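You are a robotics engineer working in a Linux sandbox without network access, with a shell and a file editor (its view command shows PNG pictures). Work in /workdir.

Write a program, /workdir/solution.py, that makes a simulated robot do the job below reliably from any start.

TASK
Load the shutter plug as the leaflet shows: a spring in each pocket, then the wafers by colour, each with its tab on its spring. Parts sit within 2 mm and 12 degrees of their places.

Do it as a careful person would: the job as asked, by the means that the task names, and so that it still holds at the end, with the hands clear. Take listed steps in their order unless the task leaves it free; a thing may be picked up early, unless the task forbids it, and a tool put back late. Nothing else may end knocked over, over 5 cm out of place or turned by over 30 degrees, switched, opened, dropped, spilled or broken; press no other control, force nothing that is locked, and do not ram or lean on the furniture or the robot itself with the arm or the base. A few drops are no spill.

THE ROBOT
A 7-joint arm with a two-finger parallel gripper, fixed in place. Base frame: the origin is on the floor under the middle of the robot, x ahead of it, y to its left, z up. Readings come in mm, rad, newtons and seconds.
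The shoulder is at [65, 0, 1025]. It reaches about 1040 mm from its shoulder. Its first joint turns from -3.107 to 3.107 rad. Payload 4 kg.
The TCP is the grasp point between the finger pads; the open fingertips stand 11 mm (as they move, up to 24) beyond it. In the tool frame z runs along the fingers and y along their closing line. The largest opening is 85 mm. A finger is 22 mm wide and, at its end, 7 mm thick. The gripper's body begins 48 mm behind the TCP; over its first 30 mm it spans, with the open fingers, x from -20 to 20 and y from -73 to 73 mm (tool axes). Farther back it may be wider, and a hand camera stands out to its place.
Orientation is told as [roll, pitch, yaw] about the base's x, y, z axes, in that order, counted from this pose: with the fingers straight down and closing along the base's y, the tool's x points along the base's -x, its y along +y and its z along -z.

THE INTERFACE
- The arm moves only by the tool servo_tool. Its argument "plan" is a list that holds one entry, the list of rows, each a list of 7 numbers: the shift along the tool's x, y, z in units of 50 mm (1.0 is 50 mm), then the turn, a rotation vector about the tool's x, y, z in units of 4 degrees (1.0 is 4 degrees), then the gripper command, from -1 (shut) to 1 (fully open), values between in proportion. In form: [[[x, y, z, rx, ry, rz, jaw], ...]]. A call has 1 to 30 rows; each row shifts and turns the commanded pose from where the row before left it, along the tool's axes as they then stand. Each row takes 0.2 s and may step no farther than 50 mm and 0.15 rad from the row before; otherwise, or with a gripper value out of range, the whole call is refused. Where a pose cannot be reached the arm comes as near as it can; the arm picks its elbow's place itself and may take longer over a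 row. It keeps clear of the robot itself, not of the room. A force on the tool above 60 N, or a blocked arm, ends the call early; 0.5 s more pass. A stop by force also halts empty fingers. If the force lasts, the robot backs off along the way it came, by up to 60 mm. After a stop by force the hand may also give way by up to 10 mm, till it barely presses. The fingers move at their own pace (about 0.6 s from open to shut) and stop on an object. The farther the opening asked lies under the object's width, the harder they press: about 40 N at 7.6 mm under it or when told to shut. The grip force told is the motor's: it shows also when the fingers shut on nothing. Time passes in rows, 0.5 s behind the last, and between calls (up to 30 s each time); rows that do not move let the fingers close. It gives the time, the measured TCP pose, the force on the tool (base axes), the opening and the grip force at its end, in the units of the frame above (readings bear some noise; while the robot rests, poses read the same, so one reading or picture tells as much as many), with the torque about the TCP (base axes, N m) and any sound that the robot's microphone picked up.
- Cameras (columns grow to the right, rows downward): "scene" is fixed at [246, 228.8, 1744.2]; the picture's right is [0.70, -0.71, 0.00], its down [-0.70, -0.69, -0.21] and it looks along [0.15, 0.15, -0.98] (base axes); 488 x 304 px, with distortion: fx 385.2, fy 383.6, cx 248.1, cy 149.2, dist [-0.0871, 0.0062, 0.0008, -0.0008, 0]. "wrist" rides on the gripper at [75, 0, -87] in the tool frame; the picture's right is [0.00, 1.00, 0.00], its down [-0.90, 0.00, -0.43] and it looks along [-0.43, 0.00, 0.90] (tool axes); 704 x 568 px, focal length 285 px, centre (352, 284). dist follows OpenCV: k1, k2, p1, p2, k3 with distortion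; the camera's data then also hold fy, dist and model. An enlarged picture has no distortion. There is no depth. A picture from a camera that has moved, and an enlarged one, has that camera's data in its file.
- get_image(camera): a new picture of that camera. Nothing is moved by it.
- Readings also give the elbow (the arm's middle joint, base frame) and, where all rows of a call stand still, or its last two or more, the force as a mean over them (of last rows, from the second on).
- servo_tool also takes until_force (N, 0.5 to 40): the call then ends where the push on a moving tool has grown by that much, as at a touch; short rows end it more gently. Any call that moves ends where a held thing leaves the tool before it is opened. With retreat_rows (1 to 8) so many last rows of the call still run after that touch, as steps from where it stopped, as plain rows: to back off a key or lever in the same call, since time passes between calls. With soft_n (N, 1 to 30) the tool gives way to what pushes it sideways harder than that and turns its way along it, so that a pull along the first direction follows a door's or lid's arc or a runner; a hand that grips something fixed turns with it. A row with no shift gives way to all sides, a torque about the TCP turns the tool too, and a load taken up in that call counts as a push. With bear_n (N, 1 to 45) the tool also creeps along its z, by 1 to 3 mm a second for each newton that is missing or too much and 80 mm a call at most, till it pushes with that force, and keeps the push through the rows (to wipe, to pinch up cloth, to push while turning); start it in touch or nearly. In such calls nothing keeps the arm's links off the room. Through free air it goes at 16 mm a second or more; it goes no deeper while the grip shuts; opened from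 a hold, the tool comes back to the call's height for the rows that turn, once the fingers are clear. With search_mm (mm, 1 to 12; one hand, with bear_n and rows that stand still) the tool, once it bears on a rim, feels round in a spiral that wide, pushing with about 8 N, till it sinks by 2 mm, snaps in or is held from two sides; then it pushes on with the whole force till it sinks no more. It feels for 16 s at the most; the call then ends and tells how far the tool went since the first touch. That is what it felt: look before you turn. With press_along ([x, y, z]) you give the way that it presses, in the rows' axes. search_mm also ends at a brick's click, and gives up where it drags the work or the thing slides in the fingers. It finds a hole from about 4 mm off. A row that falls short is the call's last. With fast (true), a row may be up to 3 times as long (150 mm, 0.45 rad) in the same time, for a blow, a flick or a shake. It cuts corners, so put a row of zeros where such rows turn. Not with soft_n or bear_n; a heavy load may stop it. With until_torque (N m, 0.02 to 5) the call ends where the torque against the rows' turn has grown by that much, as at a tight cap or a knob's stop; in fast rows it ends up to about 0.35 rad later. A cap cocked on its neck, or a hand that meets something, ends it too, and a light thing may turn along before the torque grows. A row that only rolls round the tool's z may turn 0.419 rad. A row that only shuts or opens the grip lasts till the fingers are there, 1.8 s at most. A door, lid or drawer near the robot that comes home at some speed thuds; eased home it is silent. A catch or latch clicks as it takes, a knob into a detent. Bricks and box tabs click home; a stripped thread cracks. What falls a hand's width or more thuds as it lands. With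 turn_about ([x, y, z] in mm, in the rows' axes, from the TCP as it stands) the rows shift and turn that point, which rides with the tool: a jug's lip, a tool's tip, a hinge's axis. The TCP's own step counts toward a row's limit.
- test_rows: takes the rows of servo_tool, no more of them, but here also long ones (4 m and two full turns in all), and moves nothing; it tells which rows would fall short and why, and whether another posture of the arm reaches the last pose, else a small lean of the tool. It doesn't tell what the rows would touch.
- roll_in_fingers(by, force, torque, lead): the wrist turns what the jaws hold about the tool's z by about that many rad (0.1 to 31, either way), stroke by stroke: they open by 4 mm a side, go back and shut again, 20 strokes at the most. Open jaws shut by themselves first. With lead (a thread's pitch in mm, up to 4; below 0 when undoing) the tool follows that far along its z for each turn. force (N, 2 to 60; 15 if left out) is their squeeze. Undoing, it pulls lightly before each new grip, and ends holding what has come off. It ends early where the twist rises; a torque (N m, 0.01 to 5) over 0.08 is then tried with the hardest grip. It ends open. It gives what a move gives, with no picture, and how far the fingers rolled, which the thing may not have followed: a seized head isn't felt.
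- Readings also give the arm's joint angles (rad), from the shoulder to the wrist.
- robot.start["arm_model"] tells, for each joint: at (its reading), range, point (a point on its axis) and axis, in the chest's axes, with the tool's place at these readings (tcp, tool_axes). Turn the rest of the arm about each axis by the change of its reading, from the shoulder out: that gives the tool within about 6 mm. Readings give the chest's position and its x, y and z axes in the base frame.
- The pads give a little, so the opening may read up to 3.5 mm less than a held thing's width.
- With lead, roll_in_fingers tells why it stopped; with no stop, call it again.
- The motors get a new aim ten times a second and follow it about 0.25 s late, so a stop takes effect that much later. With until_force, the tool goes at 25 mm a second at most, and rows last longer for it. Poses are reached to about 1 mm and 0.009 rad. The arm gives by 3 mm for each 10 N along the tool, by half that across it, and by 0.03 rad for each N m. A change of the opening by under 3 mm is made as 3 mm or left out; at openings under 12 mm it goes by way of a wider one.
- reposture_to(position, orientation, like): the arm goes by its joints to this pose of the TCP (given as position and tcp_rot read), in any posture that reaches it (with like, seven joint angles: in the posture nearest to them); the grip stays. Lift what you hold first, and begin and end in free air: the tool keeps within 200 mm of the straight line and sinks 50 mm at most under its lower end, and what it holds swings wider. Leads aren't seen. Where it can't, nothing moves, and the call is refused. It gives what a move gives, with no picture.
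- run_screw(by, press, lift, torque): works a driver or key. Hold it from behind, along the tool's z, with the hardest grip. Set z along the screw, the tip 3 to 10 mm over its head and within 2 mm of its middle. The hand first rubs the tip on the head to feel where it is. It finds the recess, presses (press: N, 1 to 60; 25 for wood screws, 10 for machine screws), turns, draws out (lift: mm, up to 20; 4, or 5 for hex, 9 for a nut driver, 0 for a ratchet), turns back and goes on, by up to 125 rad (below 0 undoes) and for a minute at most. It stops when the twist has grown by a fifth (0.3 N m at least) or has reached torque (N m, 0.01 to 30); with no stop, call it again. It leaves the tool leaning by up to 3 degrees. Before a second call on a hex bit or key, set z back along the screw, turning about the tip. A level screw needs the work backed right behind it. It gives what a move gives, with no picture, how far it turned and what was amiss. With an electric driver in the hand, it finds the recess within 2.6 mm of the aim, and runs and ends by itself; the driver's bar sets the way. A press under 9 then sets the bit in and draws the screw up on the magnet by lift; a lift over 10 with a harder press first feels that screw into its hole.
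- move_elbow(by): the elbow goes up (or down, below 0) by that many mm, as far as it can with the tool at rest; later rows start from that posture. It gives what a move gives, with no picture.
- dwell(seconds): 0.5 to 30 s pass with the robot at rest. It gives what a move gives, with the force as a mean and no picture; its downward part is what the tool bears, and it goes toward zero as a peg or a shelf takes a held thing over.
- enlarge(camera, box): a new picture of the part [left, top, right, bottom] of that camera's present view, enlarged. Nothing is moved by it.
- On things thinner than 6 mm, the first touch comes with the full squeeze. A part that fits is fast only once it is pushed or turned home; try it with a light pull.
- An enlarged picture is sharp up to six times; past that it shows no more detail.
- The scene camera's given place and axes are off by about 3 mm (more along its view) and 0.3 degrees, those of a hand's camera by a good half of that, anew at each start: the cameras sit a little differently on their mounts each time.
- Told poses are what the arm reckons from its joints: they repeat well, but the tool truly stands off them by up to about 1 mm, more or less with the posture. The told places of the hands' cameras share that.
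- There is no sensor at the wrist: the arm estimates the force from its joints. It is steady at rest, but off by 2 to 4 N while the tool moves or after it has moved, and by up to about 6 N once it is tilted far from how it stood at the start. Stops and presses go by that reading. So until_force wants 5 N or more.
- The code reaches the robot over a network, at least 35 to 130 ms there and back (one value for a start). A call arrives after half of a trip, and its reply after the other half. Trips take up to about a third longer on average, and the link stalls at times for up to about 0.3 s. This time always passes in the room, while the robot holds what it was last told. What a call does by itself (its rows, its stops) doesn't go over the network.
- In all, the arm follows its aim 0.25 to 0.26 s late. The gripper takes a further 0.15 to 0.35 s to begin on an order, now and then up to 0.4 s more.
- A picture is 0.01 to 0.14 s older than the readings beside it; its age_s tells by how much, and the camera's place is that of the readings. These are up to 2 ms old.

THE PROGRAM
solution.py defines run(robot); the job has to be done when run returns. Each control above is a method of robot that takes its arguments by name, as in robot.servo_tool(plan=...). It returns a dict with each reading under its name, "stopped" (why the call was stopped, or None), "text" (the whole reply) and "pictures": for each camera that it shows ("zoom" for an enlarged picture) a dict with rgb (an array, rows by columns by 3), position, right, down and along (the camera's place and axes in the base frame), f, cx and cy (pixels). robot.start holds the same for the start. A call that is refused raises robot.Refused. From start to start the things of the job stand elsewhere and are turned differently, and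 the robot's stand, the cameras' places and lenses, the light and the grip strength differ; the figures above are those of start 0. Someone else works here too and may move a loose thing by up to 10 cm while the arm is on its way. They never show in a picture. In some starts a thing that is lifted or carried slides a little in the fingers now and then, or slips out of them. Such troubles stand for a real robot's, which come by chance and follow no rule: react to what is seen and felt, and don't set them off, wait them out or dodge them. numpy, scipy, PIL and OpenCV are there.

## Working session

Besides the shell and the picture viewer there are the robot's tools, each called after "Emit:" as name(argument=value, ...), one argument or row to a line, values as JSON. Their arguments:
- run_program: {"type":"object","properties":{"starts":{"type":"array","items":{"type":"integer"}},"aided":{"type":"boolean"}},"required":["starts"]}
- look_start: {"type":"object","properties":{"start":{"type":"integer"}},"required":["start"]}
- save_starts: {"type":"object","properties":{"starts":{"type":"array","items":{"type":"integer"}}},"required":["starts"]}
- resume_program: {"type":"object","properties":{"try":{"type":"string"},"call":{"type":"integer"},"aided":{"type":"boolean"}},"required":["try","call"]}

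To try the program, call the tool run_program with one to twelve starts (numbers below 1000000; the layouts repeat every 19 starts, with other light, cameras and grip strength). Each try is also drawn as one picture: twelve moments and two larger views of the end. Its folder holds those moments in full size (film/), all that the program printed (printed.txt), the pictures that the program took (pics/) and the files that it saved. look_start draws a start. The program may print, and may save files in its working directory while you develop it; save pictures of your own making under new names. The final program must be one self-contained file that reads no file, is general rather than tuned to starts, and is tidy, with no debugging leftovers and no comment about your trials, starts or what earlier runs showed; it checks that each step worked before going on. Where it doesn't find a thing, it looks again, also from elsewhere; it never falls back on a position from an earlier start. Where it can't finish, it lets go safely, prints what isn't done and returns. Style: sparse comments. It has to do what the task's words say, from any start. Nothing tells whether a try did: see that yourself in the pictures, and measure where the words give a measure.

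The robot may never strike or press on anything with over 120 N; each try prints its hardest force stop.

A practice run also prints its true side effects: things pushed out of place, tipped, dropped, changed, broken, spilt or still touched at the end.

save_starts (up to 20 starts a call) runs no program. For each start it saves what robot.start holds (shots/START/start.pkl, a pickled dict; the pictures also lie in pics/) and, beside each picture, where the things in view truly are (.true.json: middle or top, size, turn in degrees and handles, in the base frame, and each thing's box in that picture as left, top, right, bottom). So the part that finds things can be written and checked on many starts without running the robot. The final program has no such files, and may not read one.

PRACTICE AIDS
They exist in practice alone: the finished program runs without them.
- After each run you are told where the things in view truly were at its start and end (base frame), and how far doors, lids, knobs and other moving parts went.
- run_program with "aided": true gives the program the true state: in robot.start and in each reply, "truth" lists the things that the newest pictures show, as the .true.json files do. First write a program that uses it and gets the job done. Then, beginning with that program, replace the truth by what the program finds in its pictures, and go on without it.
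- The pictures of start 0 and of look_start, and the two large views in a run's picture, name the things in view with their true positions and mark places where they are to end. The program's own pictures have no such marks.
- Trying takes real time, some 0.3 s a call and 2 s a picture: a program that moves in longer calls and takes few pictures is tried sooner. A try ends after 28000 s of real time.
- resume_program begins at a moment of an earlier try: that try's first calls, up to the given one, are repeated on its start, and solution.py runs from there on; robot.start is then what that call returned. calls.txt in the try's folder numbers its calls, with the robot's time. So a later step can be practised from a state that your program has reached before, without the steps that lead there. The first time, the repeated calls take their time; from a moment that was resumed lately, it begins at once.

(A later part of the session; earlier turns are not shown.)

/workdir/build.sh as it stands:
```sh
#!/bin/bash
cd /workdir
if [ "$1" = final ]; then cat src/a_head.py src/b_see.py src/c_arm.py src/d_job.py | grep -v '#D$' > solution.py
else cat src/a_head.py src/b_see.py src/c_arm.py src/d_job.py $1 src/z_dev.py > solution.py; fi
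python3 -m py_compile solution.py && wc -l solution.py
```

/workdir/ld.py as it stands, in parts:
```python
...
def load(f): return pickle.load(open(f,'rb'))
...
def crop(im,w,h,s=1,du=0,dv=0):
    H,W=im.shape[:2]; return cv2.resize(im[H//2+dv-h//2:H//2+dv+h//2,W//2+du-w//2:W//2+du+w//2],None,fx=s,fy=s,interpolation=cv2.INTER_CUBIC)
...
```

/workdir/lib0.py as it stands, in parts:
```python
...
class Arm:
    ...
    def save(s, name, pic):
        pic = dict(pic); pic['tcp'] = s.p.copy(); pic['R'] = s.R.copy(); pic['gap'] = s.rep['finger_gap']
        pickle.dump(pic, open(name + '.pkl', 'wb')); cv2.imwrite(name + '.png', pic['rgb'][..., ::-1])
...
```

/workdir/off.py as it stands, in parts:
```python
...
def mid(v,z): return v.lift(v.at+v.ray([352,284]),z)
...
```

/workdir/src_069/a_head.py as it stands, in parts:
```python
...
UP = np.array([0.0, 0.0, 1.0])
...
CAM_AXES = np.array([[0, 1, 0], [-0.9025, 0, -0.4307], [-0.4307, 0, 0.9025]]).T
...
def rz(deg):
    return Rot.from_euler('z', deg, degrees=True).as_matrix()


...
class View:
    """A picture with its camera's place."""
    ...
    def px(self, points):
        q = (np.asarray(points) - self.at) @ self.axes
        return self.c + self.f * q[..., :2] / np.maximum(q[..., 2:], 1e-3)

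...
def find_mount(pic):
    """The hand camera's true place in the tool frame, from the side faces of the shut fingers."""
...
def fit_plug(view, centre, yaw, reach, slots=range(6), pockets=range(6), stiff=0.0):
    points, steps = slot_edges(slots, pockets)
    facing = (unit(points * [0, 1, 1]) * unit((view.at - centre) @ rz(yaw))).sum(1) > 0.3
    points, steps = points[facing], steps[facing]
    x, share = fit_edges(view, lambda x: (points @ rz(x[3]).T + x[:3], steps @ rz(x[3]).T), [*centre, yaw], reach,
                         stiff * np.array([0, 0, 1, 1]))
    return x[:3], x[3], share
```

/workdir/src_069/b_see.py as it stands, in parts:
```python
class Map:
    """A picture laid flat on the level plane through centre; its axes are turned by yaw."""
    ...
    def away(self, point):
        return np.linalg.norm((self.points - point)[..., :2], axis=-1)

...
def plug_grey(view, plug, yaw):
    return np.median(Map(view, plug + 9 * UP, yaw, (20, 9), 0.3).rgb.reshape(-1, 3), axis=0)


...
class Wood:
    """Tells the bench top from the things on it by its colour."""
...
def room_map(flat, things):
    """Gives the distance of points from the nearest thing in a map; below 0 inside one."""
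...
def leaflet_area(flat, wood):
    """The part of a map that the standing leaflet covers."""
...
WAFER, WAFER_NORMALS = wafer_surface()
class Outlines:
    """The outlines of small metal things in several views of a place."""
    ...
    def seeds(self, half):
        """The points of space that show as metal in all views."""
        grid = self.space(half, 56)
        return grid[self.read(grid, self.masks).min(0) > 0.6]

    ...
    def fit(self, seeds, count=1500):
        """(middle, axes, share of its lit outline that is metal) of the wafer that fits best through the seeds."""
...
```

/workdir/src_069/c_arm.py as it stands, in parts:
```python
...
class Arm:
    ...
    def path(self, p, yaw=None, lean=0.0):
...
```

View /tmp/m.png

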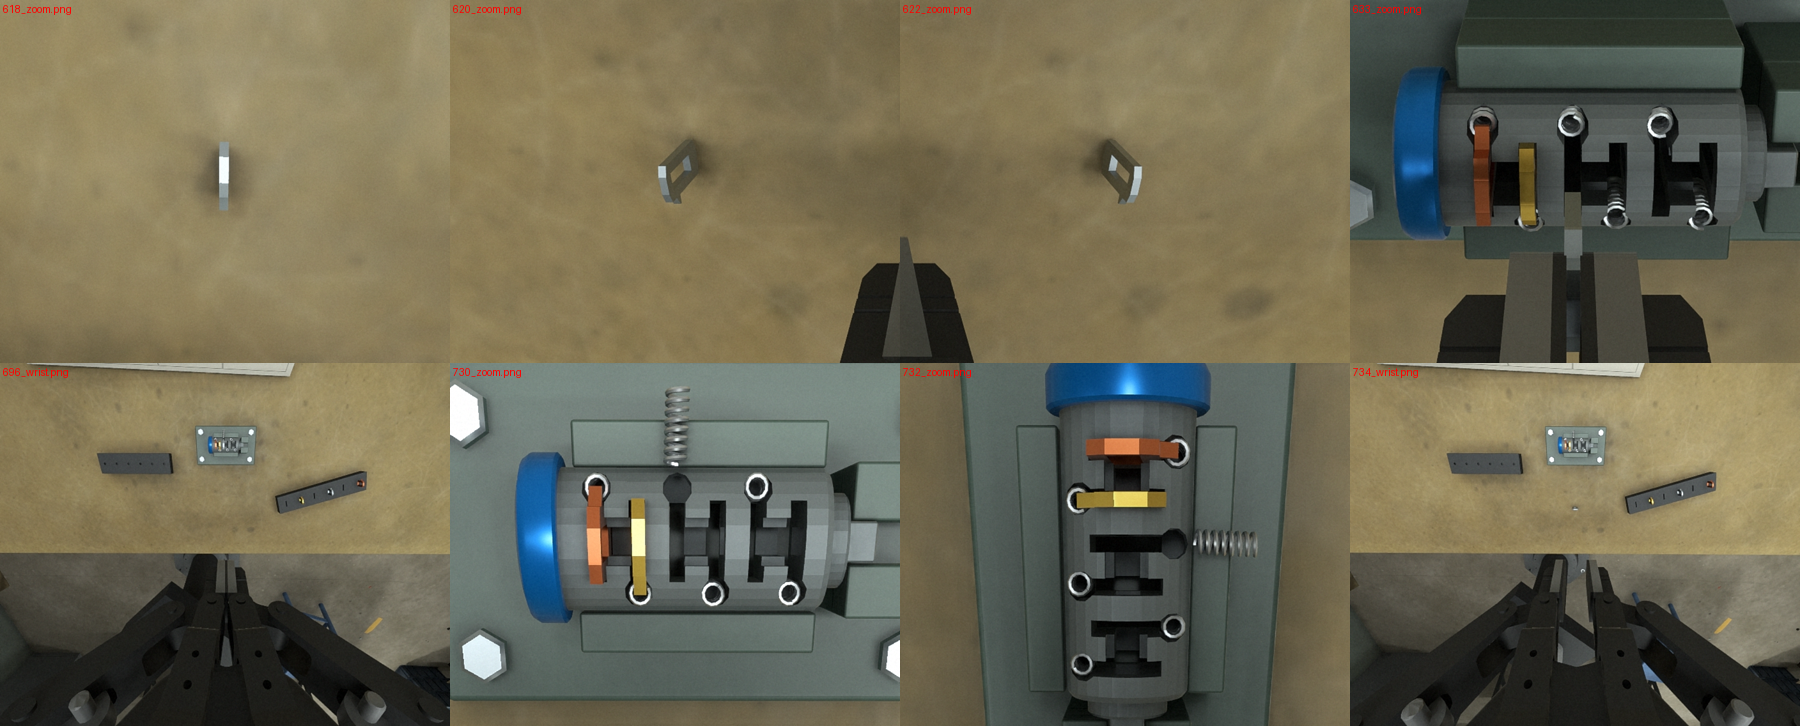

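```bash
cd /workdir && python3 - <<'EOF'
from PIL import Image
d='runs/070_start2007/pics/'
W=Image.new('RGB',(1800,1200))
for i,n in enumerate((618,620,622)):
    W.paste(Image.open(d+f'{n}_zoom.png').crop((272,204,432,364)).resize((600,600),Image.BICUBIC),(600*i,0))
W.paste(Image.open(d+'633_zoom.png').resize((744,600)),(0,600))
W.save('/tmp/m.png')
EOF
sed -n '/^def wafer_surface/,$p' src/b_see.py
```

```text
def wafer_surface():
    """(points, normals scaled by area) of a wafer: x toward the tab, y toward the top, z across its faces."""
    rim = np.array([(2.6, -11), (5.7, -9.8), (5.7, 4.6), (8.5, 4.6), (8.5, 5.4), (5.7, 7.2), (5.7, 9.8), (2.6, 11),
                    (-2.6, 11), (-5.7, 9.8), (-5.7, -9.8), (-2.6, -11)], np.float32)
    window = np.array([(2.55, -5.2), (-2.55, -5.2), (-2.55, 8), (2.55, 8)], np.float32)
    rows = [(x, y, z, 0, 0, 2.4 * z) for x in (-4.9, -3.35, -1.3, 1.3, 3.35, 4.9) for y in np.linspace(-10, 10, 14)
            for z in (-1, 1) if abs(x) > 2 or not -5.2 < y < 8]
    rows += [(x, y, z, 0, 0, 3 * z) for x, y in ((6.4, 5.2), (6.4, 6.2), (7.6, 5.2)) for z in (-1, 1)]
    for loop in (rim, window):
        for a, b in zip(loop, np.roll(loop, -1, axis=0)):
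            count = int(np.ceil(np.linalg.norm(b - a) / 2))
            area = 2 * (b - a)[::-1] * [1, -1] / count
            rows += [(*(a + (b - a) * (k + 0.5) / count), 0, *area, 0) for k in range(count)]
    rows = np.array(rows, np.float32)
    return rows[:, :3], rows[:, 3:]


WAFER, WAFER_NORMALS = wafer_surface()


class Outlines:
    """The outlines of small metal things in several views of a place."""

    def __init__(self, views, near, bench, wood):
        self.views, self.near, self.bench = views, near, bench
        self.flats = [Map(view, near, 0, 60, 0.25) for view in views]
        self.masks = [wood.metal(flat) for flat in self.flats]
        self.whole = [mask.copy() for mask in self.masks]
        self.raised = self.flats[0].wider_than(wood.other(self.flats[0]), 12)[self.flats[0].away(near) < 25].any()

    def space(self, half, height):
        grid = np.moveaxis(np.mgrid[-half:half + 1, -half:half + 1, 1:height + 1], 0, -1)
        return grid.reshape(-1, height, 3) + [*self.near[:2], self.bench]

    def seeds(self, half):
        """The points of space that show as metal in all views."""
        grid = self.space(half, 56)
        return grid[self.read(grid, self.masks).min(0) > 0.6]

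    def others(self, body):
        """The points of space that show as metal in all views, and beside this wafer in most of them."""
        grid = self.space(36, int(WAFER_TOP))
        return grid[(self.read(grid, self.whole).min(0) > 0.6) & (self.read(grid, self.covers(body)).sum(0) < 1.5)]

    def covers(self, body):
        """What a wafer hides in each view."""
        covers = [np.zeros_like(mask) for mask in self.masks]
        for view, flat, cover in zip(self.views, self.flats, covers):
            cells = [(view.lift(point, self.near[2]) - self.near)[:2] / flat.res + flat.mid for point in body]
            cv2.fillConvexPoly(cover, cv2.convexHull(np.int32(cells)), 1)
        return [cv2.dilate(cover, flat.disc(3)) for cover, flat in zip(covers, self.flats)]

    def read(self, points, images):
        """What each view's image shows at these points."""
        values = []
        for view, flat, img in zip(self.views, self.flats, images):
            at = (view.at - self.near).astype(np.float32)
            rays = (points - view.at).astype(np.float32)
            u, v = ((at[k] - rays[..., k] * at[2] / rays[..., 2]) / flat.res + int(flat.mid[k]) for k in (0, 1))
            values.append(cv2.remap(img, u, v, cv2.INTER_LINEAR))
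        return np.array(values)

    def show(self, middles, turns, images):
        """For wafers in these poses, by view and surface point: its area, how far it faces up, what is seen there."""
        areas = [((unit(view.at - middles)[:, None] @ turns)[:, 0] @ WAFER_NORMALS.T).clip(0) for view in self.views]
        lit = (1.5 * turns[:, 2] @ unit(WAFER_NORMALS).T).clip(0, 1)
        return np.array(areas), lit, self.read(WAFER @ turns.transpose(0, 2, 1) + middles[:, None], images)

    def fit(self, seeds, count=1500):
        """(middle, axes, share of its lit outline that is metal) of the wafer that fits best through the seeds."""
        rng, turns = np.random.default_rng(0), Rot.random(count, random_state=0)
        middles = rng.choice(seeds, count) - turns.apply(rng.choice(WAFER, count))
        flips = Rot.from_rotvec(np.vstack([np.zeros((9, 3)), np.pi * np.eye(3)]))
        for step in np.geomspace(2.5, 0.06, 16):
            masks, scores = [blur(mask, 0.7 + 1.5 * step) for mask in self.masks], np.full(count, -np.inf)
            for _ in range(int(np.clip(6000 / count, 5, 25))):
                size = step * rng.uniform(0, 1.5, (count, 1))
                moved = middles + size * rng.normal(size=(count, 3))
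                spun = Rot.from_rotvec(0.15 * size * rng.normal(size=(count, 3))) * turns
                spun = spun * flips[rng.integers(12, size=count)]
                rest = self.bench - (spun.as_matrix()[:, 2] @ WAFER.T).min(1)
                moved[:, 2] = moved[:, 2].clip(rest - 0.5, rest + (50 if self.raised else 1.2))
                areas, lit, metal = self.show(moved, spun.as_matrix(), masks)
                score = (areas * (0.6 + 0.4 * lit) * (metal - 0.15 - 0.35 * lit)).sum((0, 2))
                better = score > scores
                middles[better], turns[better], scores[better] = moved[better], spun[better], score[better]
            count = max(count * 2 // 3, 20)
            keep = np.argsort(-scores)[:count]
            middles, turns = middles[keep], turns[keep]
        areas, lit, metal = self.show(middles[:1], turns[:1].as_matrix(), self.masks)
        return middles[0], turns[0].as_matrix(), (areas * lit * metal).sum() / (areas * lit).sum()

    def erase(self, body):
        for mask, cover in zip(self.masks, self.covers(body)):
            mask[cover > 0] = 0.3

    def colour(self, middle, turn):
        areas, lit, rgb = self.show(middle[None], turn[None], [flat.rgb for flat in self.flats])
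        rgb = rgb[areas * lit > 0.4]
        return np.median(rgb[(rgb.max(1) <= max(240, rgb.max(1).min()))], axis=0)
```

View /tmp/m.png

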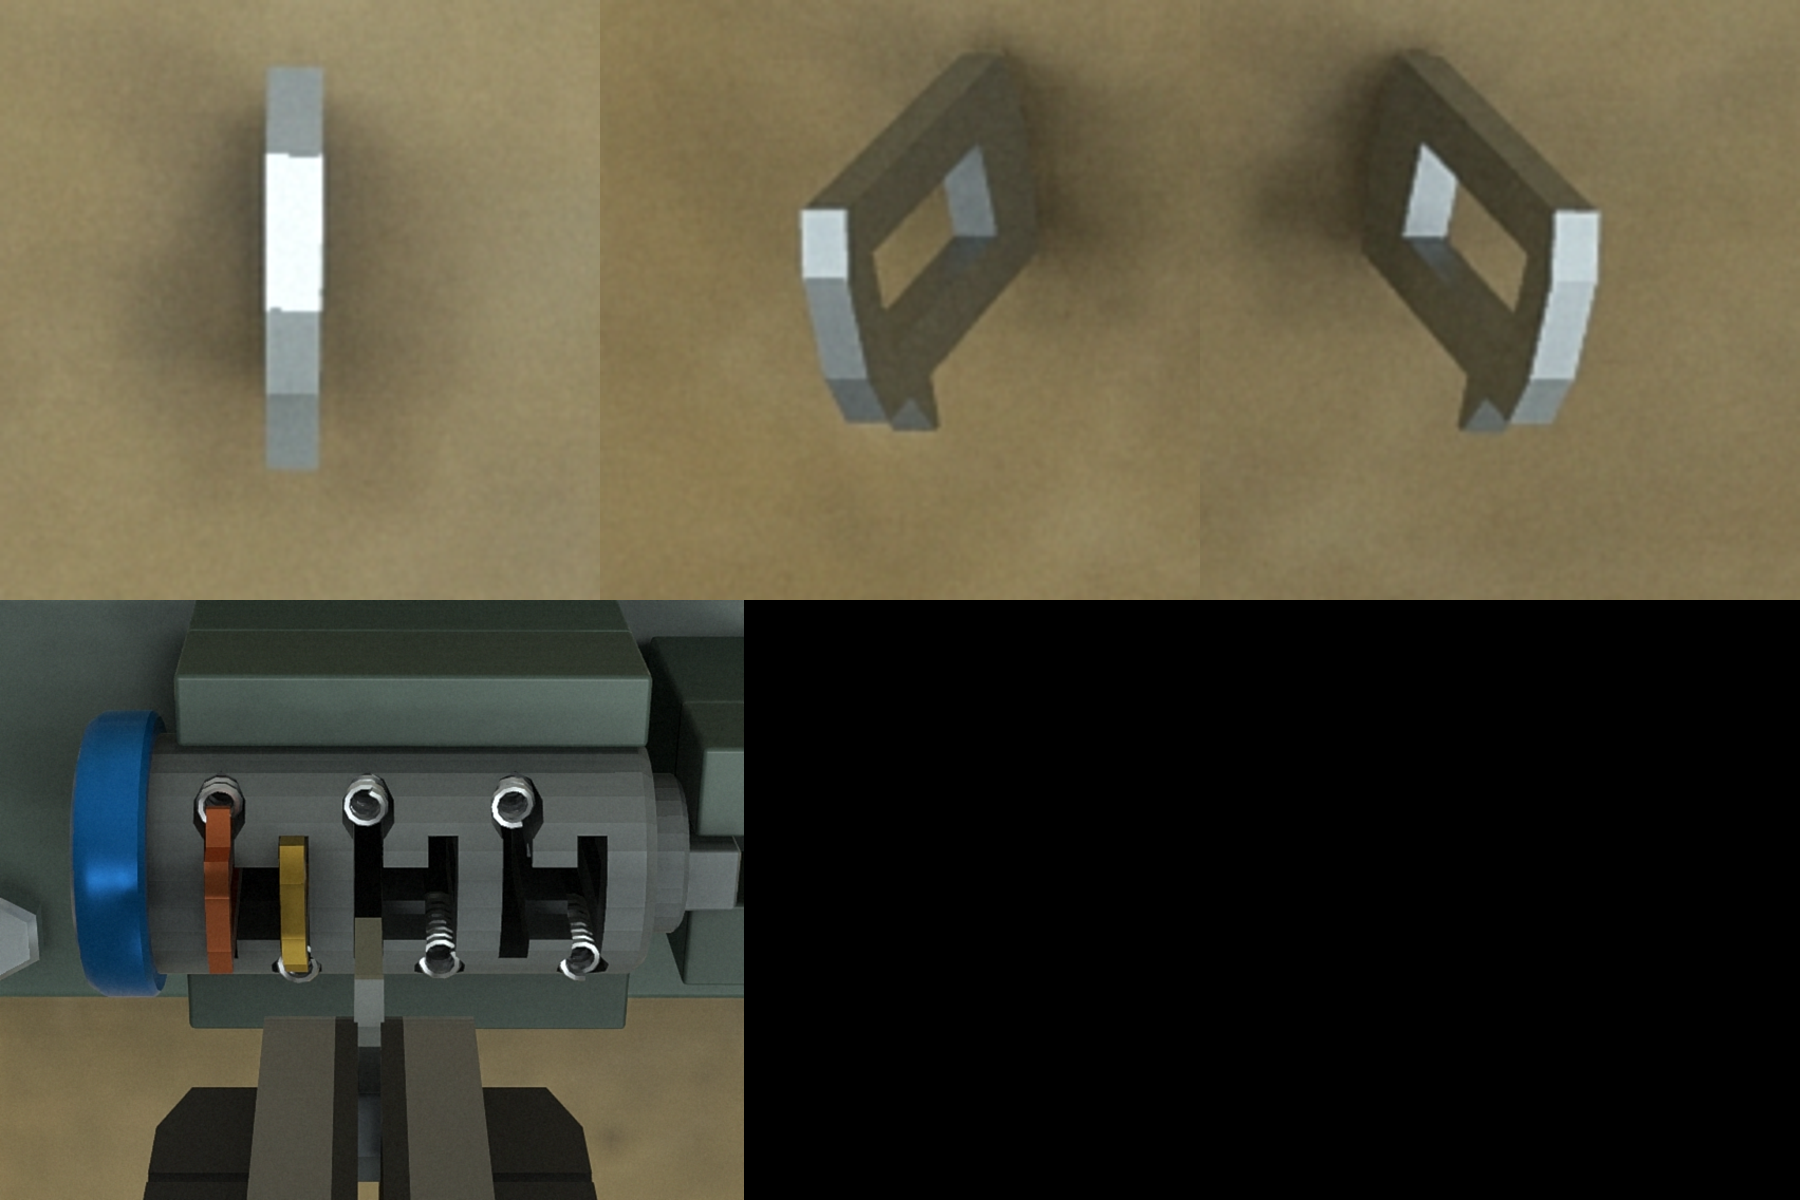

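```bash
cd /workdir && cat > solution.py <<'EOF'
import numpy as np
def run(robot):
    r = robot.get_image(camera='wrist')
    R = np.array([[.7071, .7071, 0], [-.7071, .7071, 0], [0, 0, 1]])
    s = robot.start
    print(s['position'], s['tcp_rot'], s['finger_gap'], s['contact_force'], (np.array(s['position']) - [530, 354, 776]) @ R)
    for t in r.get('truth', []):
        q = (np.array(t['centre']) - [530, 354, 776]) @ R
        if np.hypot(*q[:2]) < 30 and abs(q[0] + 3) < 3: print(t, q.round(1))
    robot.enlarge(camera='wrist', box=[293, 230, 411, 325])
EOF
```

```text
(no output)
```

Emit:
resume_program(
  try="070_start2007",
  call=580,
  aided=true,
)

```text
start 2007: the program ran to its end; ended at 1046 s after 2 calls; force stops 0; side effects: lp wafer3 is still touched; picture: runs/072_start2007/film.png
truly, at the start (base frame, mm): spring holder middle [389.0, 453.0, 750.0], turned -45.0 degrees
truly, at the end (base frame, mm): wafer spring middle [542.0, 353.0, 778.0], turned 164.0 degrees; wafer spring middle [517.0, 355.0, 778.0], turned -104.0 degrees; brass wafer middle [570.0, 180.0, 763.0], turned -28.0 degrees; wafer spring middle [524.0, 371.0, 778.0], turned 147.0 degrees; steel wafer middle [619.0, 154.0, 763.0], turned -28.0 degrees; wafer spring middle [536.0, 337.0, 778.0], turned 152.0 degrees; steel wafer middle [529.0, 358.0, 804.0], turned -45.0 degrees; wafer spring middle [533.0, 362.0, 778.0], turned -62.0 degrees; copper wafer middle [519.0, 366.0, 778.0], turned -45.0 degrees; wafer spring middle [527.0, 346.0, 778.0], turned -90.0 degrees; brass wafer middle [522.0, 360.0, 778.0], turned 136.0 degrees; shutter plug middle [530.0, 354.0, 776.0], turned -45.0 degrees; spring holder middle [389.0, 453.0, 750.0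], turned -45.0 degrees; leaflet middle [602.0, 571.0, 873.0], turned -47.0 degrees; wafer holder middle [606.0, 159.0, 749.0], turned -28.0 degrees
[524.9, 353.1, 830.8] [-0.004, -0.005, -2.352] 1.9 [-1.2, 0.3, 0.5] [-2.96982 -4.2426  54.8    ]
{'name': 'steel wafer', 'centre': [529.0, 358.0, 804.0], 'size': [2.0, 14.0, 22.0], 'yaw': -45.0, 'tilt': 0, 'foot_top_z': [793.0, 815.0]} [-3.5  2.1 28. ]
{'name': 'wafer spring', 'centre': [533.0, 362.0, 778.0], 'size': [4.0, 4.0, 11.0], 'yaw': -62.0, 'tilt': 0, 'foot_top_z': [772.0, 784.0]} [-3.5  7.8  2. ]
```

Emit:
resume_program(
  try="070_start2007",
  call=585,
  aided=true,
)

```text
start 2007: the program ran to its end; ended at 1052 s after 2 calls; force stops 0; side effects: lp wafer3 is still touched; picture: runs/073_start2007/film.png
truly, at the start (base frame, mm): spring holder middle [389.0, 453.0, 750.0], turned -45.0 degrees
truly, at the end (base frame, mm): wafer spring middle [542.0, 353.0, 778.0], turned 164.0 degrees; brass wafer middle [570.0, 180.0, 763.0], turned -28.0 degrees; wafer spring middle [524.0, 371.0, 778.0], turned 147.0 degrees; steel wafer middle [619.0, 154.0, 763.0], turned -28.0 degrees; wafer spring middle [536.0, 337.0, 778.0], turned 153.0 degrees; steel wafer middle [530.0, 358.0, 791.0], turned -45.0 degrees; wafer spring middle [533.0, 363.0, 776.0], turned -63.0 degrees; copper wafer middle [519.0, 367.0, 779.0], turned -45.0 degrees; wafer spring middle [527.0, 347.0, 778.0], turned -91.0 degrees; brass wafer middle [522.0, 360.0, 779.0], turned 135.0 degrees; shutter plug middle [530.0, 354.0, 776.0], turned -45.0 degrees; spring holder middle [389.0, 453.0, 750.0], turned -45.0 degrees; wafer holder middle [606.0, 159.0, 749.0], turned -28.0 degrees; leaflet middle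 [602.0, 571.0, 873.0], turned -47.0 degrees
[525.6, 353.6, 818.5] [-0.004, -0.004, -2.352] 1.9 [-2.1, 1.3, 6.0] [-2.8284  -3.39408 42.5    ]
{'name': 'steel wafer', 'centre': [530.0, 358.0, 792.0], 'size': [2.0, 14.0, 22.0], 'yaw': -45.0, 'tilt': 0, 'foot_top_z': [781.0, 802.0]} [-2.8  2.8 16. ]
{'name': 'wafer spring', 'centre': [533.0, 363.0, 776.0], 'size': [4.0, 4.0, 11.0], 'yaw': -63.0, 'tilt': 3, 'foot_top_z': [771.0, 782.0]} [-4.2  8.5  0. ]
```

Emit:
resume_program(
  try="070_start2007",
  call=610,
  aided=true,
)

```text
start 2007: the program ran to its end; ended at 1094 s after 2 calls; force stops 0; side effects: lp wafer3 is still touched; picture: runs/074_start2007/film.png
truly, at the start (base frame, mm): spring holder middle [389.0, 453.0, 750.0], turned -45.0 degrees
truly, at the end (base frame, mm): wafer spring middle [542.0, 353.0, 778.0], turned 164.0 degrees; brass wafer middle [570.0, 180.0, 763.0], turned -28.0 degrees; wafer spring middle [524.0, 371.0, 778.0], turned 147.0 degrees; steel wafer middle [619.0, 154.0, 763.0], turned -28.0 degrees; wafer spring middle [536.0, 337.0, 778.0], turned 155.0 degrees; steel wafer middle [530.0, 359.0, 788.0], turned -45.0 degrees; wafer spring middle [538.0, 367.0, 781.0], turned -43.0 degrees; copper wafer middle [519.0, 366.0, 778.0], turned -45.0 degrees; brass wafer middle [522.0, 360.0, 778.0], turned 135.0 degrees; shutter plug middle [530.0, 354.0, 776.0], turned -45.0 degrees; spring holder middle [389.0, 453.0, 750.0], turned -45.0 degrees; wafer holder middle [606.0, 159.0, 749.0], turned -28.0 degrees; leaflet middle [602.0, 571.0, 873.0], turned -47.0 degrees
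[526.1, 354.1, 815.3] [0.0, 0.0, -2.352] 1.9 [-0.2, 1.3, 1.0] [-2.8284  -2.68698 39.3    ]
{'name': 'steel wafer', 'centre': [530.0, 359.0, 788.0], 'size': [2.0, 14.0, 22.0], 'yaw': -45.0, 'tilt': 0, 'foot_top_z': [777.0, 799.0]} [-3.5  3.5 12. ]
{'name': 'wafer spring', 'centre': [538.0, 367.0, 781.0], 'size': [4.0, 4.0, 11.0], 'yaw': -43.0, 'tilt': 107, 'foot_top_z': [777.0, 785.0]} [-3.5 14.8  5. ]
```

Emit:
resume_program(
  try="070_start2007",
  call=635,
  aided=true,
)

```text
start 2007: the program ran to its end; ended at 1128 s after 2 calls; force stops 0; side effects: none; picture: runs/075_start2007/film.png
truly, at the start (base frame, mm): spring holder middle [389.0, 453.0, 750.0], turned -45.0 degrees
truly, at the end (base frame, mm): wafer spring middle [542.0, 353.0, 778.0], turned 164.0 degrees; copper wafer middle [668.0, 127.0, 763.0], turned -28.0 degrees; wafer spring middle [517.0, 355.0, 778.0], turned -104.0 degrees; brass wafer middle [570.0, 180.0, 763.0], turned -28.0 degrees; wafer spring middle [524.0, 371.0, 778.0], turned 147.0 degrees; steel wafer middle [619.0, 154.0, 763.0], turned -28.0 degrees; wafer spring middle [536.0, 337.0, 778.0], turned 154.0 degrees; steel wafer middle [528.0, 357.0, 782.0], turned -44.0 degrees; wafer spring middle [540.0, 368.0, 780.0], turned -47.0 degrees; copper wafer middle [519.0, 366.0, 778.0], turned -45.0 degrees; wafer spring middle [527.0, 346.0, 778.0], turned -90.0 degrees; brass wafer middle [522.0, 360.0, 778.0], turned 135.0 degrees; shutter plug middle [530.0, 354.0, 776.0], turned -45.0 degrees; spring holder middle [389.0, 453.0, 750.0], turned -45.0 degrees; leaflet middle [602.0, 571.0, 873.0], turned -47.0 degrees; wafer holder middle [606.0, 159.0, 749.0], turned -28.0 degrees
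[526.4, 354.2, 842.1] [0.0, 0.002, -2.352] 0.0 [-0.4, 1.1, -1.6] [-2.68698 -2.40414 66.1    ]
{'name': 'steel wafer', 'centre': [528.0, 357.0, 782.0], 'size': [2.0, 14.0, 22.0], 'yaw': -44.0, 'tilt': 4, 'foot_top_z': [770.0, 793.0]} [-3.5  0.7  6. ]
{'name': 'wafer spring', 'centre': [540.0, 368.0, 780.0], 'size': [4.0, 4.0, 11.0], 'yaw': -47.0, 'tilt': 90, 'foot_top_z': [777.0, 782.0]} [-2.8 17.   4. ]
```

```bash
cd /workdir && ./build.sh final && cmp solution.py final_069.py && echo restored; for d in runs/07[2-5]_start2007; do echo $d; cat $d/printed.txt; ls $d/pics; done
```

```text
1711 solution.py
restored
runs/072_start2007
[524.9, 353.1, 830.8] [-0.004, -0.005, -2.352] 1.9 [-1.2, 0.3, 0.5] [-2.96982 -4.2426  54.8    ]
{'name': 'steel wafer', 'centre': [529.0, 358.0, 804.0], 'size': [2.0, 14.0, 22.0], 'yaw': -45.0, 'tilt': 0, 'foot_top_z': [793.0, 815.0]} [-3.5  2.1 28. ]
{'name': 'wafer spring', 'centre': [533.0, 362.0, 778.0], 'size': [4.0, 4.0, 11.0], 'yaw': -62.0, 'tilt': 0, 'foot_top_z': [772.0, 784.0]} [-3.5  7.8  2. ]
639_wrist.json
639_wrist.png
640_zoom.json
640_zoom.png
runs/073_start2007
[525.6, 353.6, 818.5] [-0.004, -0.004, -2.352] 1.9 [-2.1, 1.3, 6.0] [-2.8284  -3.39408 42.5    ]
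{'name': 'steel wafer', 'centre': [530.0, 358.0, 792.0], 'size': [2.0, 14.0, 22.0], 'yaw': -45.0, 'tilt': 0, 'foot_top_z': [781.0, 802.0]} [-2.8  2.8 16. ]
{'name': 'wafer spring', 'centre': [533.0, 363.0, 776.0], 'size': [4.0, 4.0, 11.0], 'yaw': -63.0, 'tilt': 3, 'foot_top_z': [771.0, 782.0]} [-4.2  8.5  0. ]
646_wrist.json
646_wrist.png
647_zoom.json
647_zoom.png
runs/074_start2007
[526.1, 354.1, 815.3] [0.0, 0.0, -2.352] 1.9 [-0.2, 1.3, 1.0] [-2.8284  -2.68698 39.3    ]
{'name': 'steel wafer', 'centre': [530.0, 359.0, 788.0], 'size': [2.0, 14.0, 22.0], 'yaw': -45.0, 'tilt': 0, 'foot_top_z': [777.0, 799.0]} [-3.5  3.5 12. ]
{'name': 'wafer spring', 'centre': [538.0, 367.0, 781.0], 'size': [4.0, 4.0, 11.0], 'yaw': -43.0, 'tilt': 107, 'foot_top_z': [777.0, 785.0]} [-3.5 14.8  5. ]
673_wrist.json
673_wrist.png
674_zoom.json
674_zoom.png
runs/075_start2007
[526.4, 354.2, 842.1] [0.0, 0.002, -2.352] 0.0 [-0.4, 1.1, -1.6] [-2.68698 -2.40414 66.1    ]
{'name': 'steel wafer', 'centre': [528.0, 357.0, 782.0], 'size': [2.0, 14.0, 22.0], 'yaw': -44.0, 'tilt': 4, 'foot_top_z': [770.0, 793.0]} [-3.5  0.7  6. ]
{'name': 'wafer spring', 'centre': [540.0, 368.0, 780.0], 'size': [4.0, 4.0, 11.0], 'yaw': -47.0, 'tilt': 90, 'foot_top_z': [777.0, 782.0]} [-2.8 17.   4. ]
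700_wrist.json
700_wrist.png
701_zoom.json
701_zoom.png
```

```bash
cd /workdir && sed -n '/^def metal_of/,/^def wafer_surface/p' src/b_see.py; cat > /tmp/j2007.py <<'EOF'
import sys; sys.path.insert(0,'/workdir')
from off import *
import json
def P(d,n):
    f=glob.glob(f'{d}/pics/{n:03d}_*.png')[0]; c=json.load(open(f[:-4]+'.json')); c['rgb']=cv2.imread(f)[...,::-1]; return c
d='/workdir/runs/070_start2007'
mount,share=find_mount(P(d,4)); print(mount,share)
def W(n):
    c=P(d,n); A=np.array([c['right'],c['down'],c['along']]).T; R=A@CAM_AXES.T
    return View(c,np.array(c['position'])+R@(mount-[75,0,-87]),A)
plug,yaw=np.array([530,354,776.]),-45
for n in (13,15):
    r=fit_plug(W(n),plug,yaw,45); print(r)
plug,yaw=r[:2]; bench=plug[2]-36
neutral=plug_grey(W(9),plug,yaw)
flat=Map(W(18),plug-36*UP,yaw,(420,260),1.5)
wood=Wood(flat.rgb[flat.away(plug+rz(yaw)@[0,-60,0])<130],neutral)
leaflet_room=room_map(flat,leaflet_area(flat,wood))
if __name__=='__main__':
    views=[W(n) for n in (618,620,622)]
    near=mid(views[0],bench+15); print(near)
    seen=Outlines(views,near,bench,wood)
    m,turn,share=seen.fit(seen.seeds(12)); print(m,turn,share)
    body=WAFER@turn.T+m
    ims=[]
    for v,mask,fl in zip(views,seen.masks,seen.flats):
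        im=cv2.resize(v.rgb[204:364,272:432].astype(np.uint8),(600,600),interpolation=cv2.INTER_CUBIC)
        rim=np.array([(2.6, -11), (5.7, -9.8), (5.7, 4.6), (8.5, 4.6), (8.5, 5.4), (5.7, 7.2), (5.7, 9.8), (2.6, 11),(-2.6, 11), (-5.7, 9.8), (-5.7, -9.8), (-2.6, -11)])
        for z in (-1,1):
            uv=(v.px(np.c_[rim,np.full(12,z)]@turn.T+m)+0.5-[272,204])*3.75
            cv2.polylines(im,[np.int32(uv)],True,(255,0,0),1)
        mm=cv2.resize((mask[160:320,160:320][::-1]*255).astype(np.uint8),(600,600)); ims.append(np.vstack([im,np.dstack([mm]*3)]))
    cv2.imwrite('/tmp/m.png',np.hstack(ims)[...,::-1])
    print(leaflet_room(np.array([555,463,740.])))
EOF
python3 /tmp/j2007.py
```

```text
def metal_of(rgb, neutral):
    """Names a wafer's colour, given a grey thing's colour in the same light."""
    r, g, b = np.log((np.asarray(rgb) + 3) / (np.asarray(neutral) + 3))
    if r - b < 0.35:
        return 'steel'
    return 'copper' if r - g > 0.45 * (r - b) else 'brass'


def wafer_from_above(view, near, yaw):
    """The wafer in the rack near a place: (top's middle, yaw, side of its tab or 0 if it is askew, metal) or None."""
    flat = Map(view, near, yaw, 20, 0.2)
    neutral = np.median(flat.rgb[flat.away(near) < 10], axis=0)
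    bright = np.log((flat.rgb + 8) / (neutral + 8)).max(2).clip(0, 0.4)
    shape = lambda x, y: contrast((abs(x) < 1) & (abs(y) < 7), (abs(x) < 2.2) & (abs(y) < 8.3))
    score, cell, turn = best_turn(bright, shape, range(-12, 13, 2), 9, flat.res,
                                  (blur(bright, 4 / flat.res) < 0.15) & (flat.away(near) < 10))
    if score < 0.15:
        return None
    rows = [(s, y, -s, 0) for s in (-1, 1) for y in np.arange(-6.5, 6.6, 0.5)]
    rows = np.array(rows + [(x, s * 7.0, 0, -s) for s in (-1, 1) for x in np.arange(-0.6, 0.61, 0.15)])
    points, steps = np.insert(rows[:, :2], 2, -1.5, axis=1), np.insert(rows[:, 2:], 2, 0, axis=1)
    x, share = fit_edges(view, lambda x: (points @ rz(x[3]).T + x[:3], steps @ rz(x[3]).T),
                         [*flat.place(cell), yaw + turn], 0, np.array([0, 0, 30, 0]), view.rgb.max(2))
    if share < 0.3:
        return None
    centre, yaw = x[:3], x[3]
    # The tab shifts the outline toward one edge of the rack.
    probes = np.array([[(u, s * 17.6, RACK_HEIGHT - WAFER_TOP) for u in range(-8, 9)] for s in (1, -1)])
    probes = probes @ rz(yaw).T + centre
    beyond = abs(np.median(warmth(view.sample(probes)), axis=1) - warmth(neutral)) > 0.25
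    tab = np.sign((np.where(beyond, 1, -1) * view.inside(probes).all(1)) @ [1, -1])
    ends = view.sample(np.array([[(0, y, -1.5) for y in (-9.5, -8.5, 8.5, 9.5)]]) @ rz(yaw).T + centre)
    tab *= np.log((ends + 8) / (neutral + 8)).max() < 0.35
    top = Map(view, centre, yaw, (0.6, 6.6), 0.1).rgb.reshape(-1, 3)
    top = np.median(top[np.argsort(top.max(1))[:len(top) // 2]], axis=0)
    return centre - tab * 1.3 * rz(yaw)[:, 1], yaw, tab, metal_of(top, neutral)


def wafer_from_side(view, top, R, reach):
    """Fits a standing wafer seen edge-on, R's x pointing to the camera; gives its top's middle and the share."""
    rows = [(x, s, 0.3, 0, -s) for s in (-1, 1) for x in np.arange(-5, 5.1, 0.5)]
    rows = np.array(rows + [(s * 5.7, y, 1.2, -s, 0) for s in (-1, 1) for y in np.arange(-0.6, 0.61, 0.06)])
    points, steps = rows[:, :3] @ R.T, rows[:, 3:] @ R[:, :2].T
    found, share = fit_edges(view, lambda x: (points + view.lift(x, top[2]), steps), top, reach, 0.01, view.rgb.max(2))
    return view.lift(found, top[2]), share


def slot_states(view, plug, yaw, neutral):
    """For each slot: None if it is empty, else its wafer's metal and whether the tab lies on the spring."""
    def patch(slot, y, z, half):
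        centre = plug + rz(yaw) @ [(slot - 2.5) * PITCH, side_of(slot) * y, z]
        return Map(view, centre, yaw, half, 0.1).rgb.reshape(-1, 3) / neutral.max()

    states = []
    for slot in range(6):
        top = np.median(np.vstack([patch(slot, y, 12.4, (0.5, 0.8)) for y in (-4.4, 4.4)]), axis=0)
        tab = np.percentile(patch(slot, POCKET_Y, 7.5, 0.9).max(1), 65)
        log('slot', slot, top.max(), tab)  #D
        states.append((metal_of(top * neutral.max(), neutral), tab > 0.8) if top.max() > 0.6 else None)
    return states


def wafer_ends(view, plug, yaw):
    """By slot, how far across the plug its wafer's outline reaches in a slanting view: the higher, the farther."""
    ends = []
    for slot in range(6):
        flat = Map(view, plug + rz(yaw) @ [(slot - 2.5) * PITCH, 8, 11.8], yaw, (3.8, 4), 0.1)
        img = np.log(blur(flat.rgb, 2) + 12)
        ridge = np.minimum(*(abs(img[:, 26:-26] - flank).max(2) for flank in (img[:, :-52], img[:, 52:])))
        shows = cv2.erode(ridge, np.ones((1, 9)), borderValue=0).max(1, keepdims=True) > 0.13
        ends.append(flat.res * np.append(flat.closed(shows, 1.2), False).argmin() + 0.3 * side_of(slot))
    return np.array(ends)


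def wafer_surface():
[ 75.59  -0.69 -89.48] 1.0
(array([529.52, 353.93, 777.68]), -45.007219895858825, 0.9453551912568307)
(array([529.6 , 353.95, 777.52]), -44.99063691975528, 0.9234972677595629)
[449.37 272.89 756.52]
[450.37 274.18 753.85] [[-0.71  0.08 -0.7 ]
 [-0.69  0.11  0.71]
 [ 0.13  0.99 -0.02]] 0.9464983086517149
[11.42]
```

View /tmp/m.png

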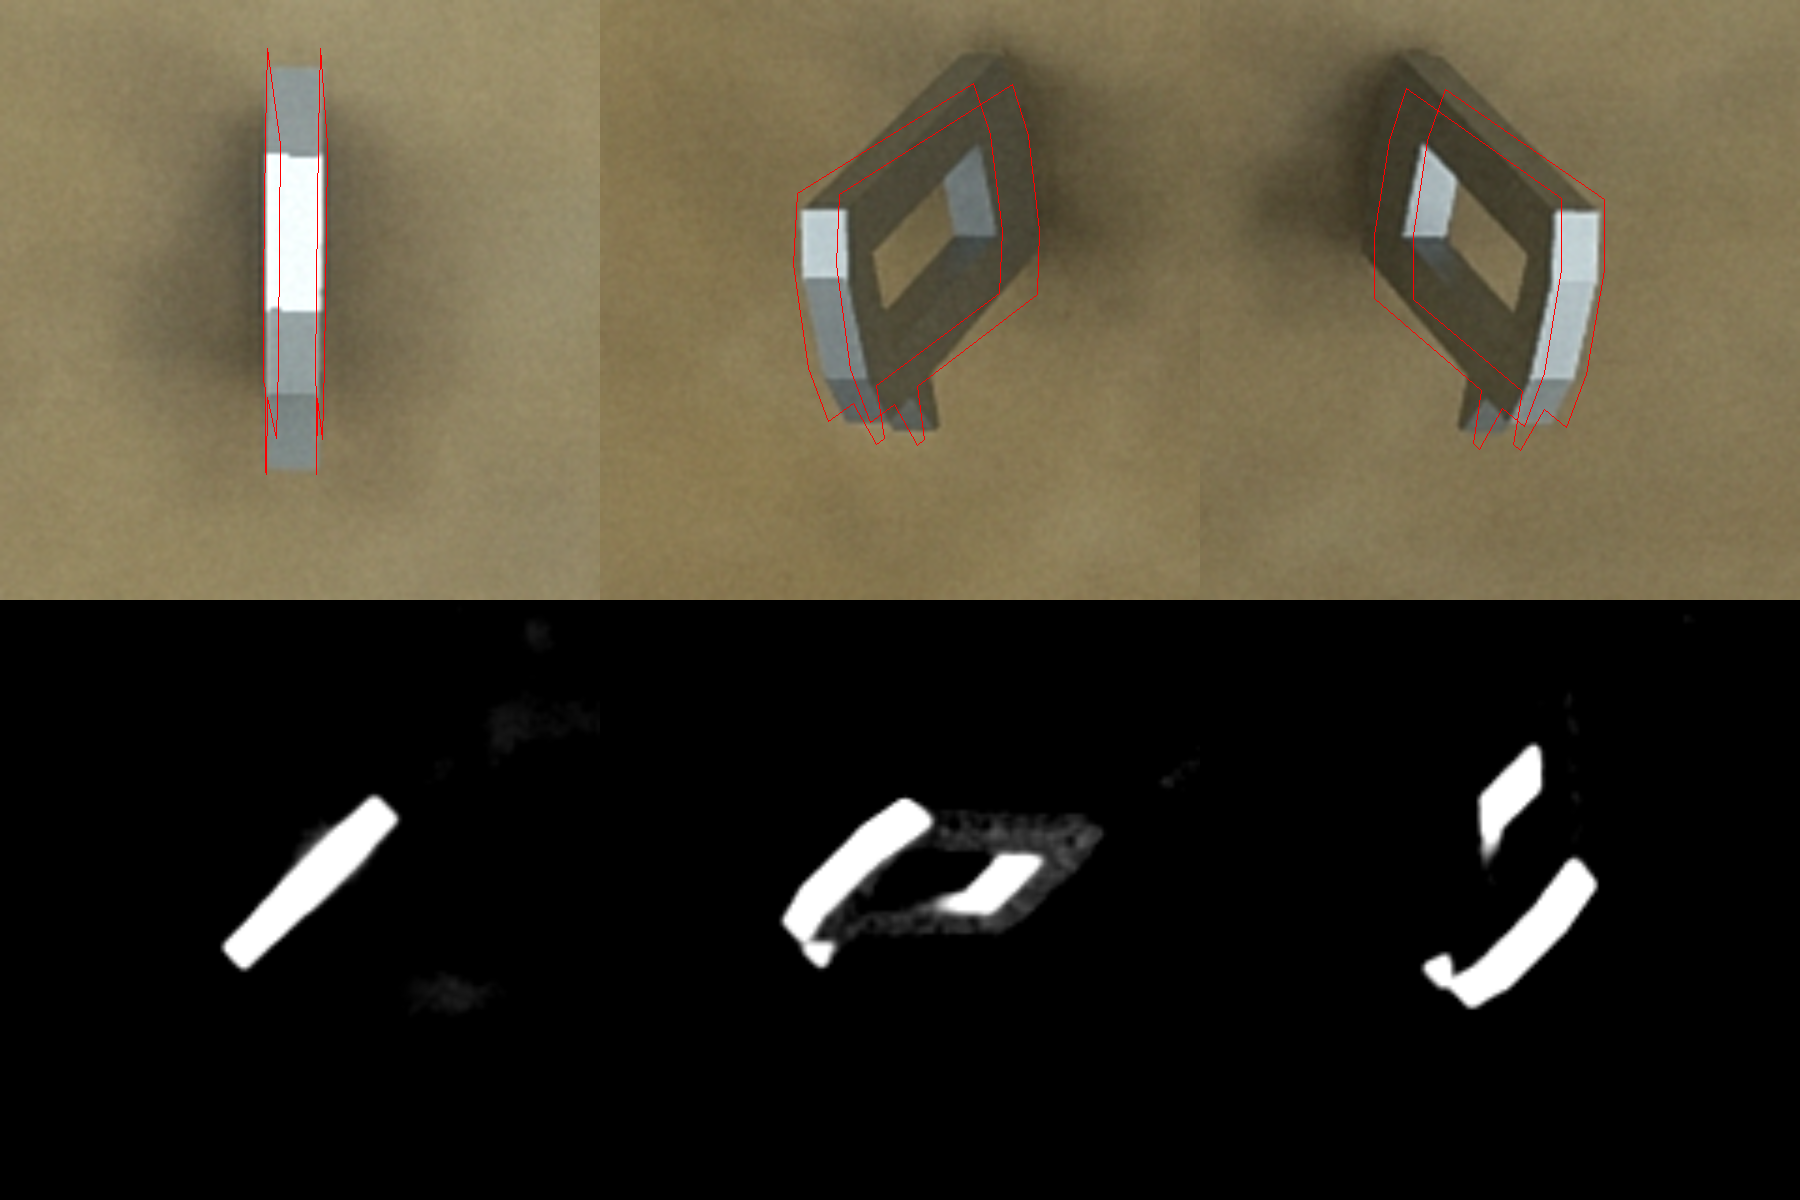

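```bash
cd /workdir && ls runs/*/v*_lpre.png | wc -l; ls runs/*/v*_lpre.png | cut -d/ -f2 | sort | uniq -c | awk '{printf "%s:%s ",$2,$1}'; python3 - <<'EOF'
import glob
from PIL import Image, ImageDraw
fs=sorted(glob.glob('/workdir/runs/*/v*_lpre.png'))
fs=fs[::max(1,len(fs)//48)][:48]
W=Image.new('RGB',(1800,300*((len(fs)+11)//12)))
for i,f in enumerate(fs):
    t=Image.open(f).crop((352-75,284-190,352+75,284+110)); ImageDraw.Draw(t).text((2,2),f.split('/')[-2].replace('start','')+f.split('/')[-1][:4],fill='red'); W.paste(t,(150*(i%12),300*(i//12)))
W.save('/tmp/m.png')
EOF
```

```text
13
040_start116:1 042_start130:2 045_start125:4 046_start132:1 046_start141:1 051_start152:1 053_start148:1 057_start161:1 057_start164:1 
```

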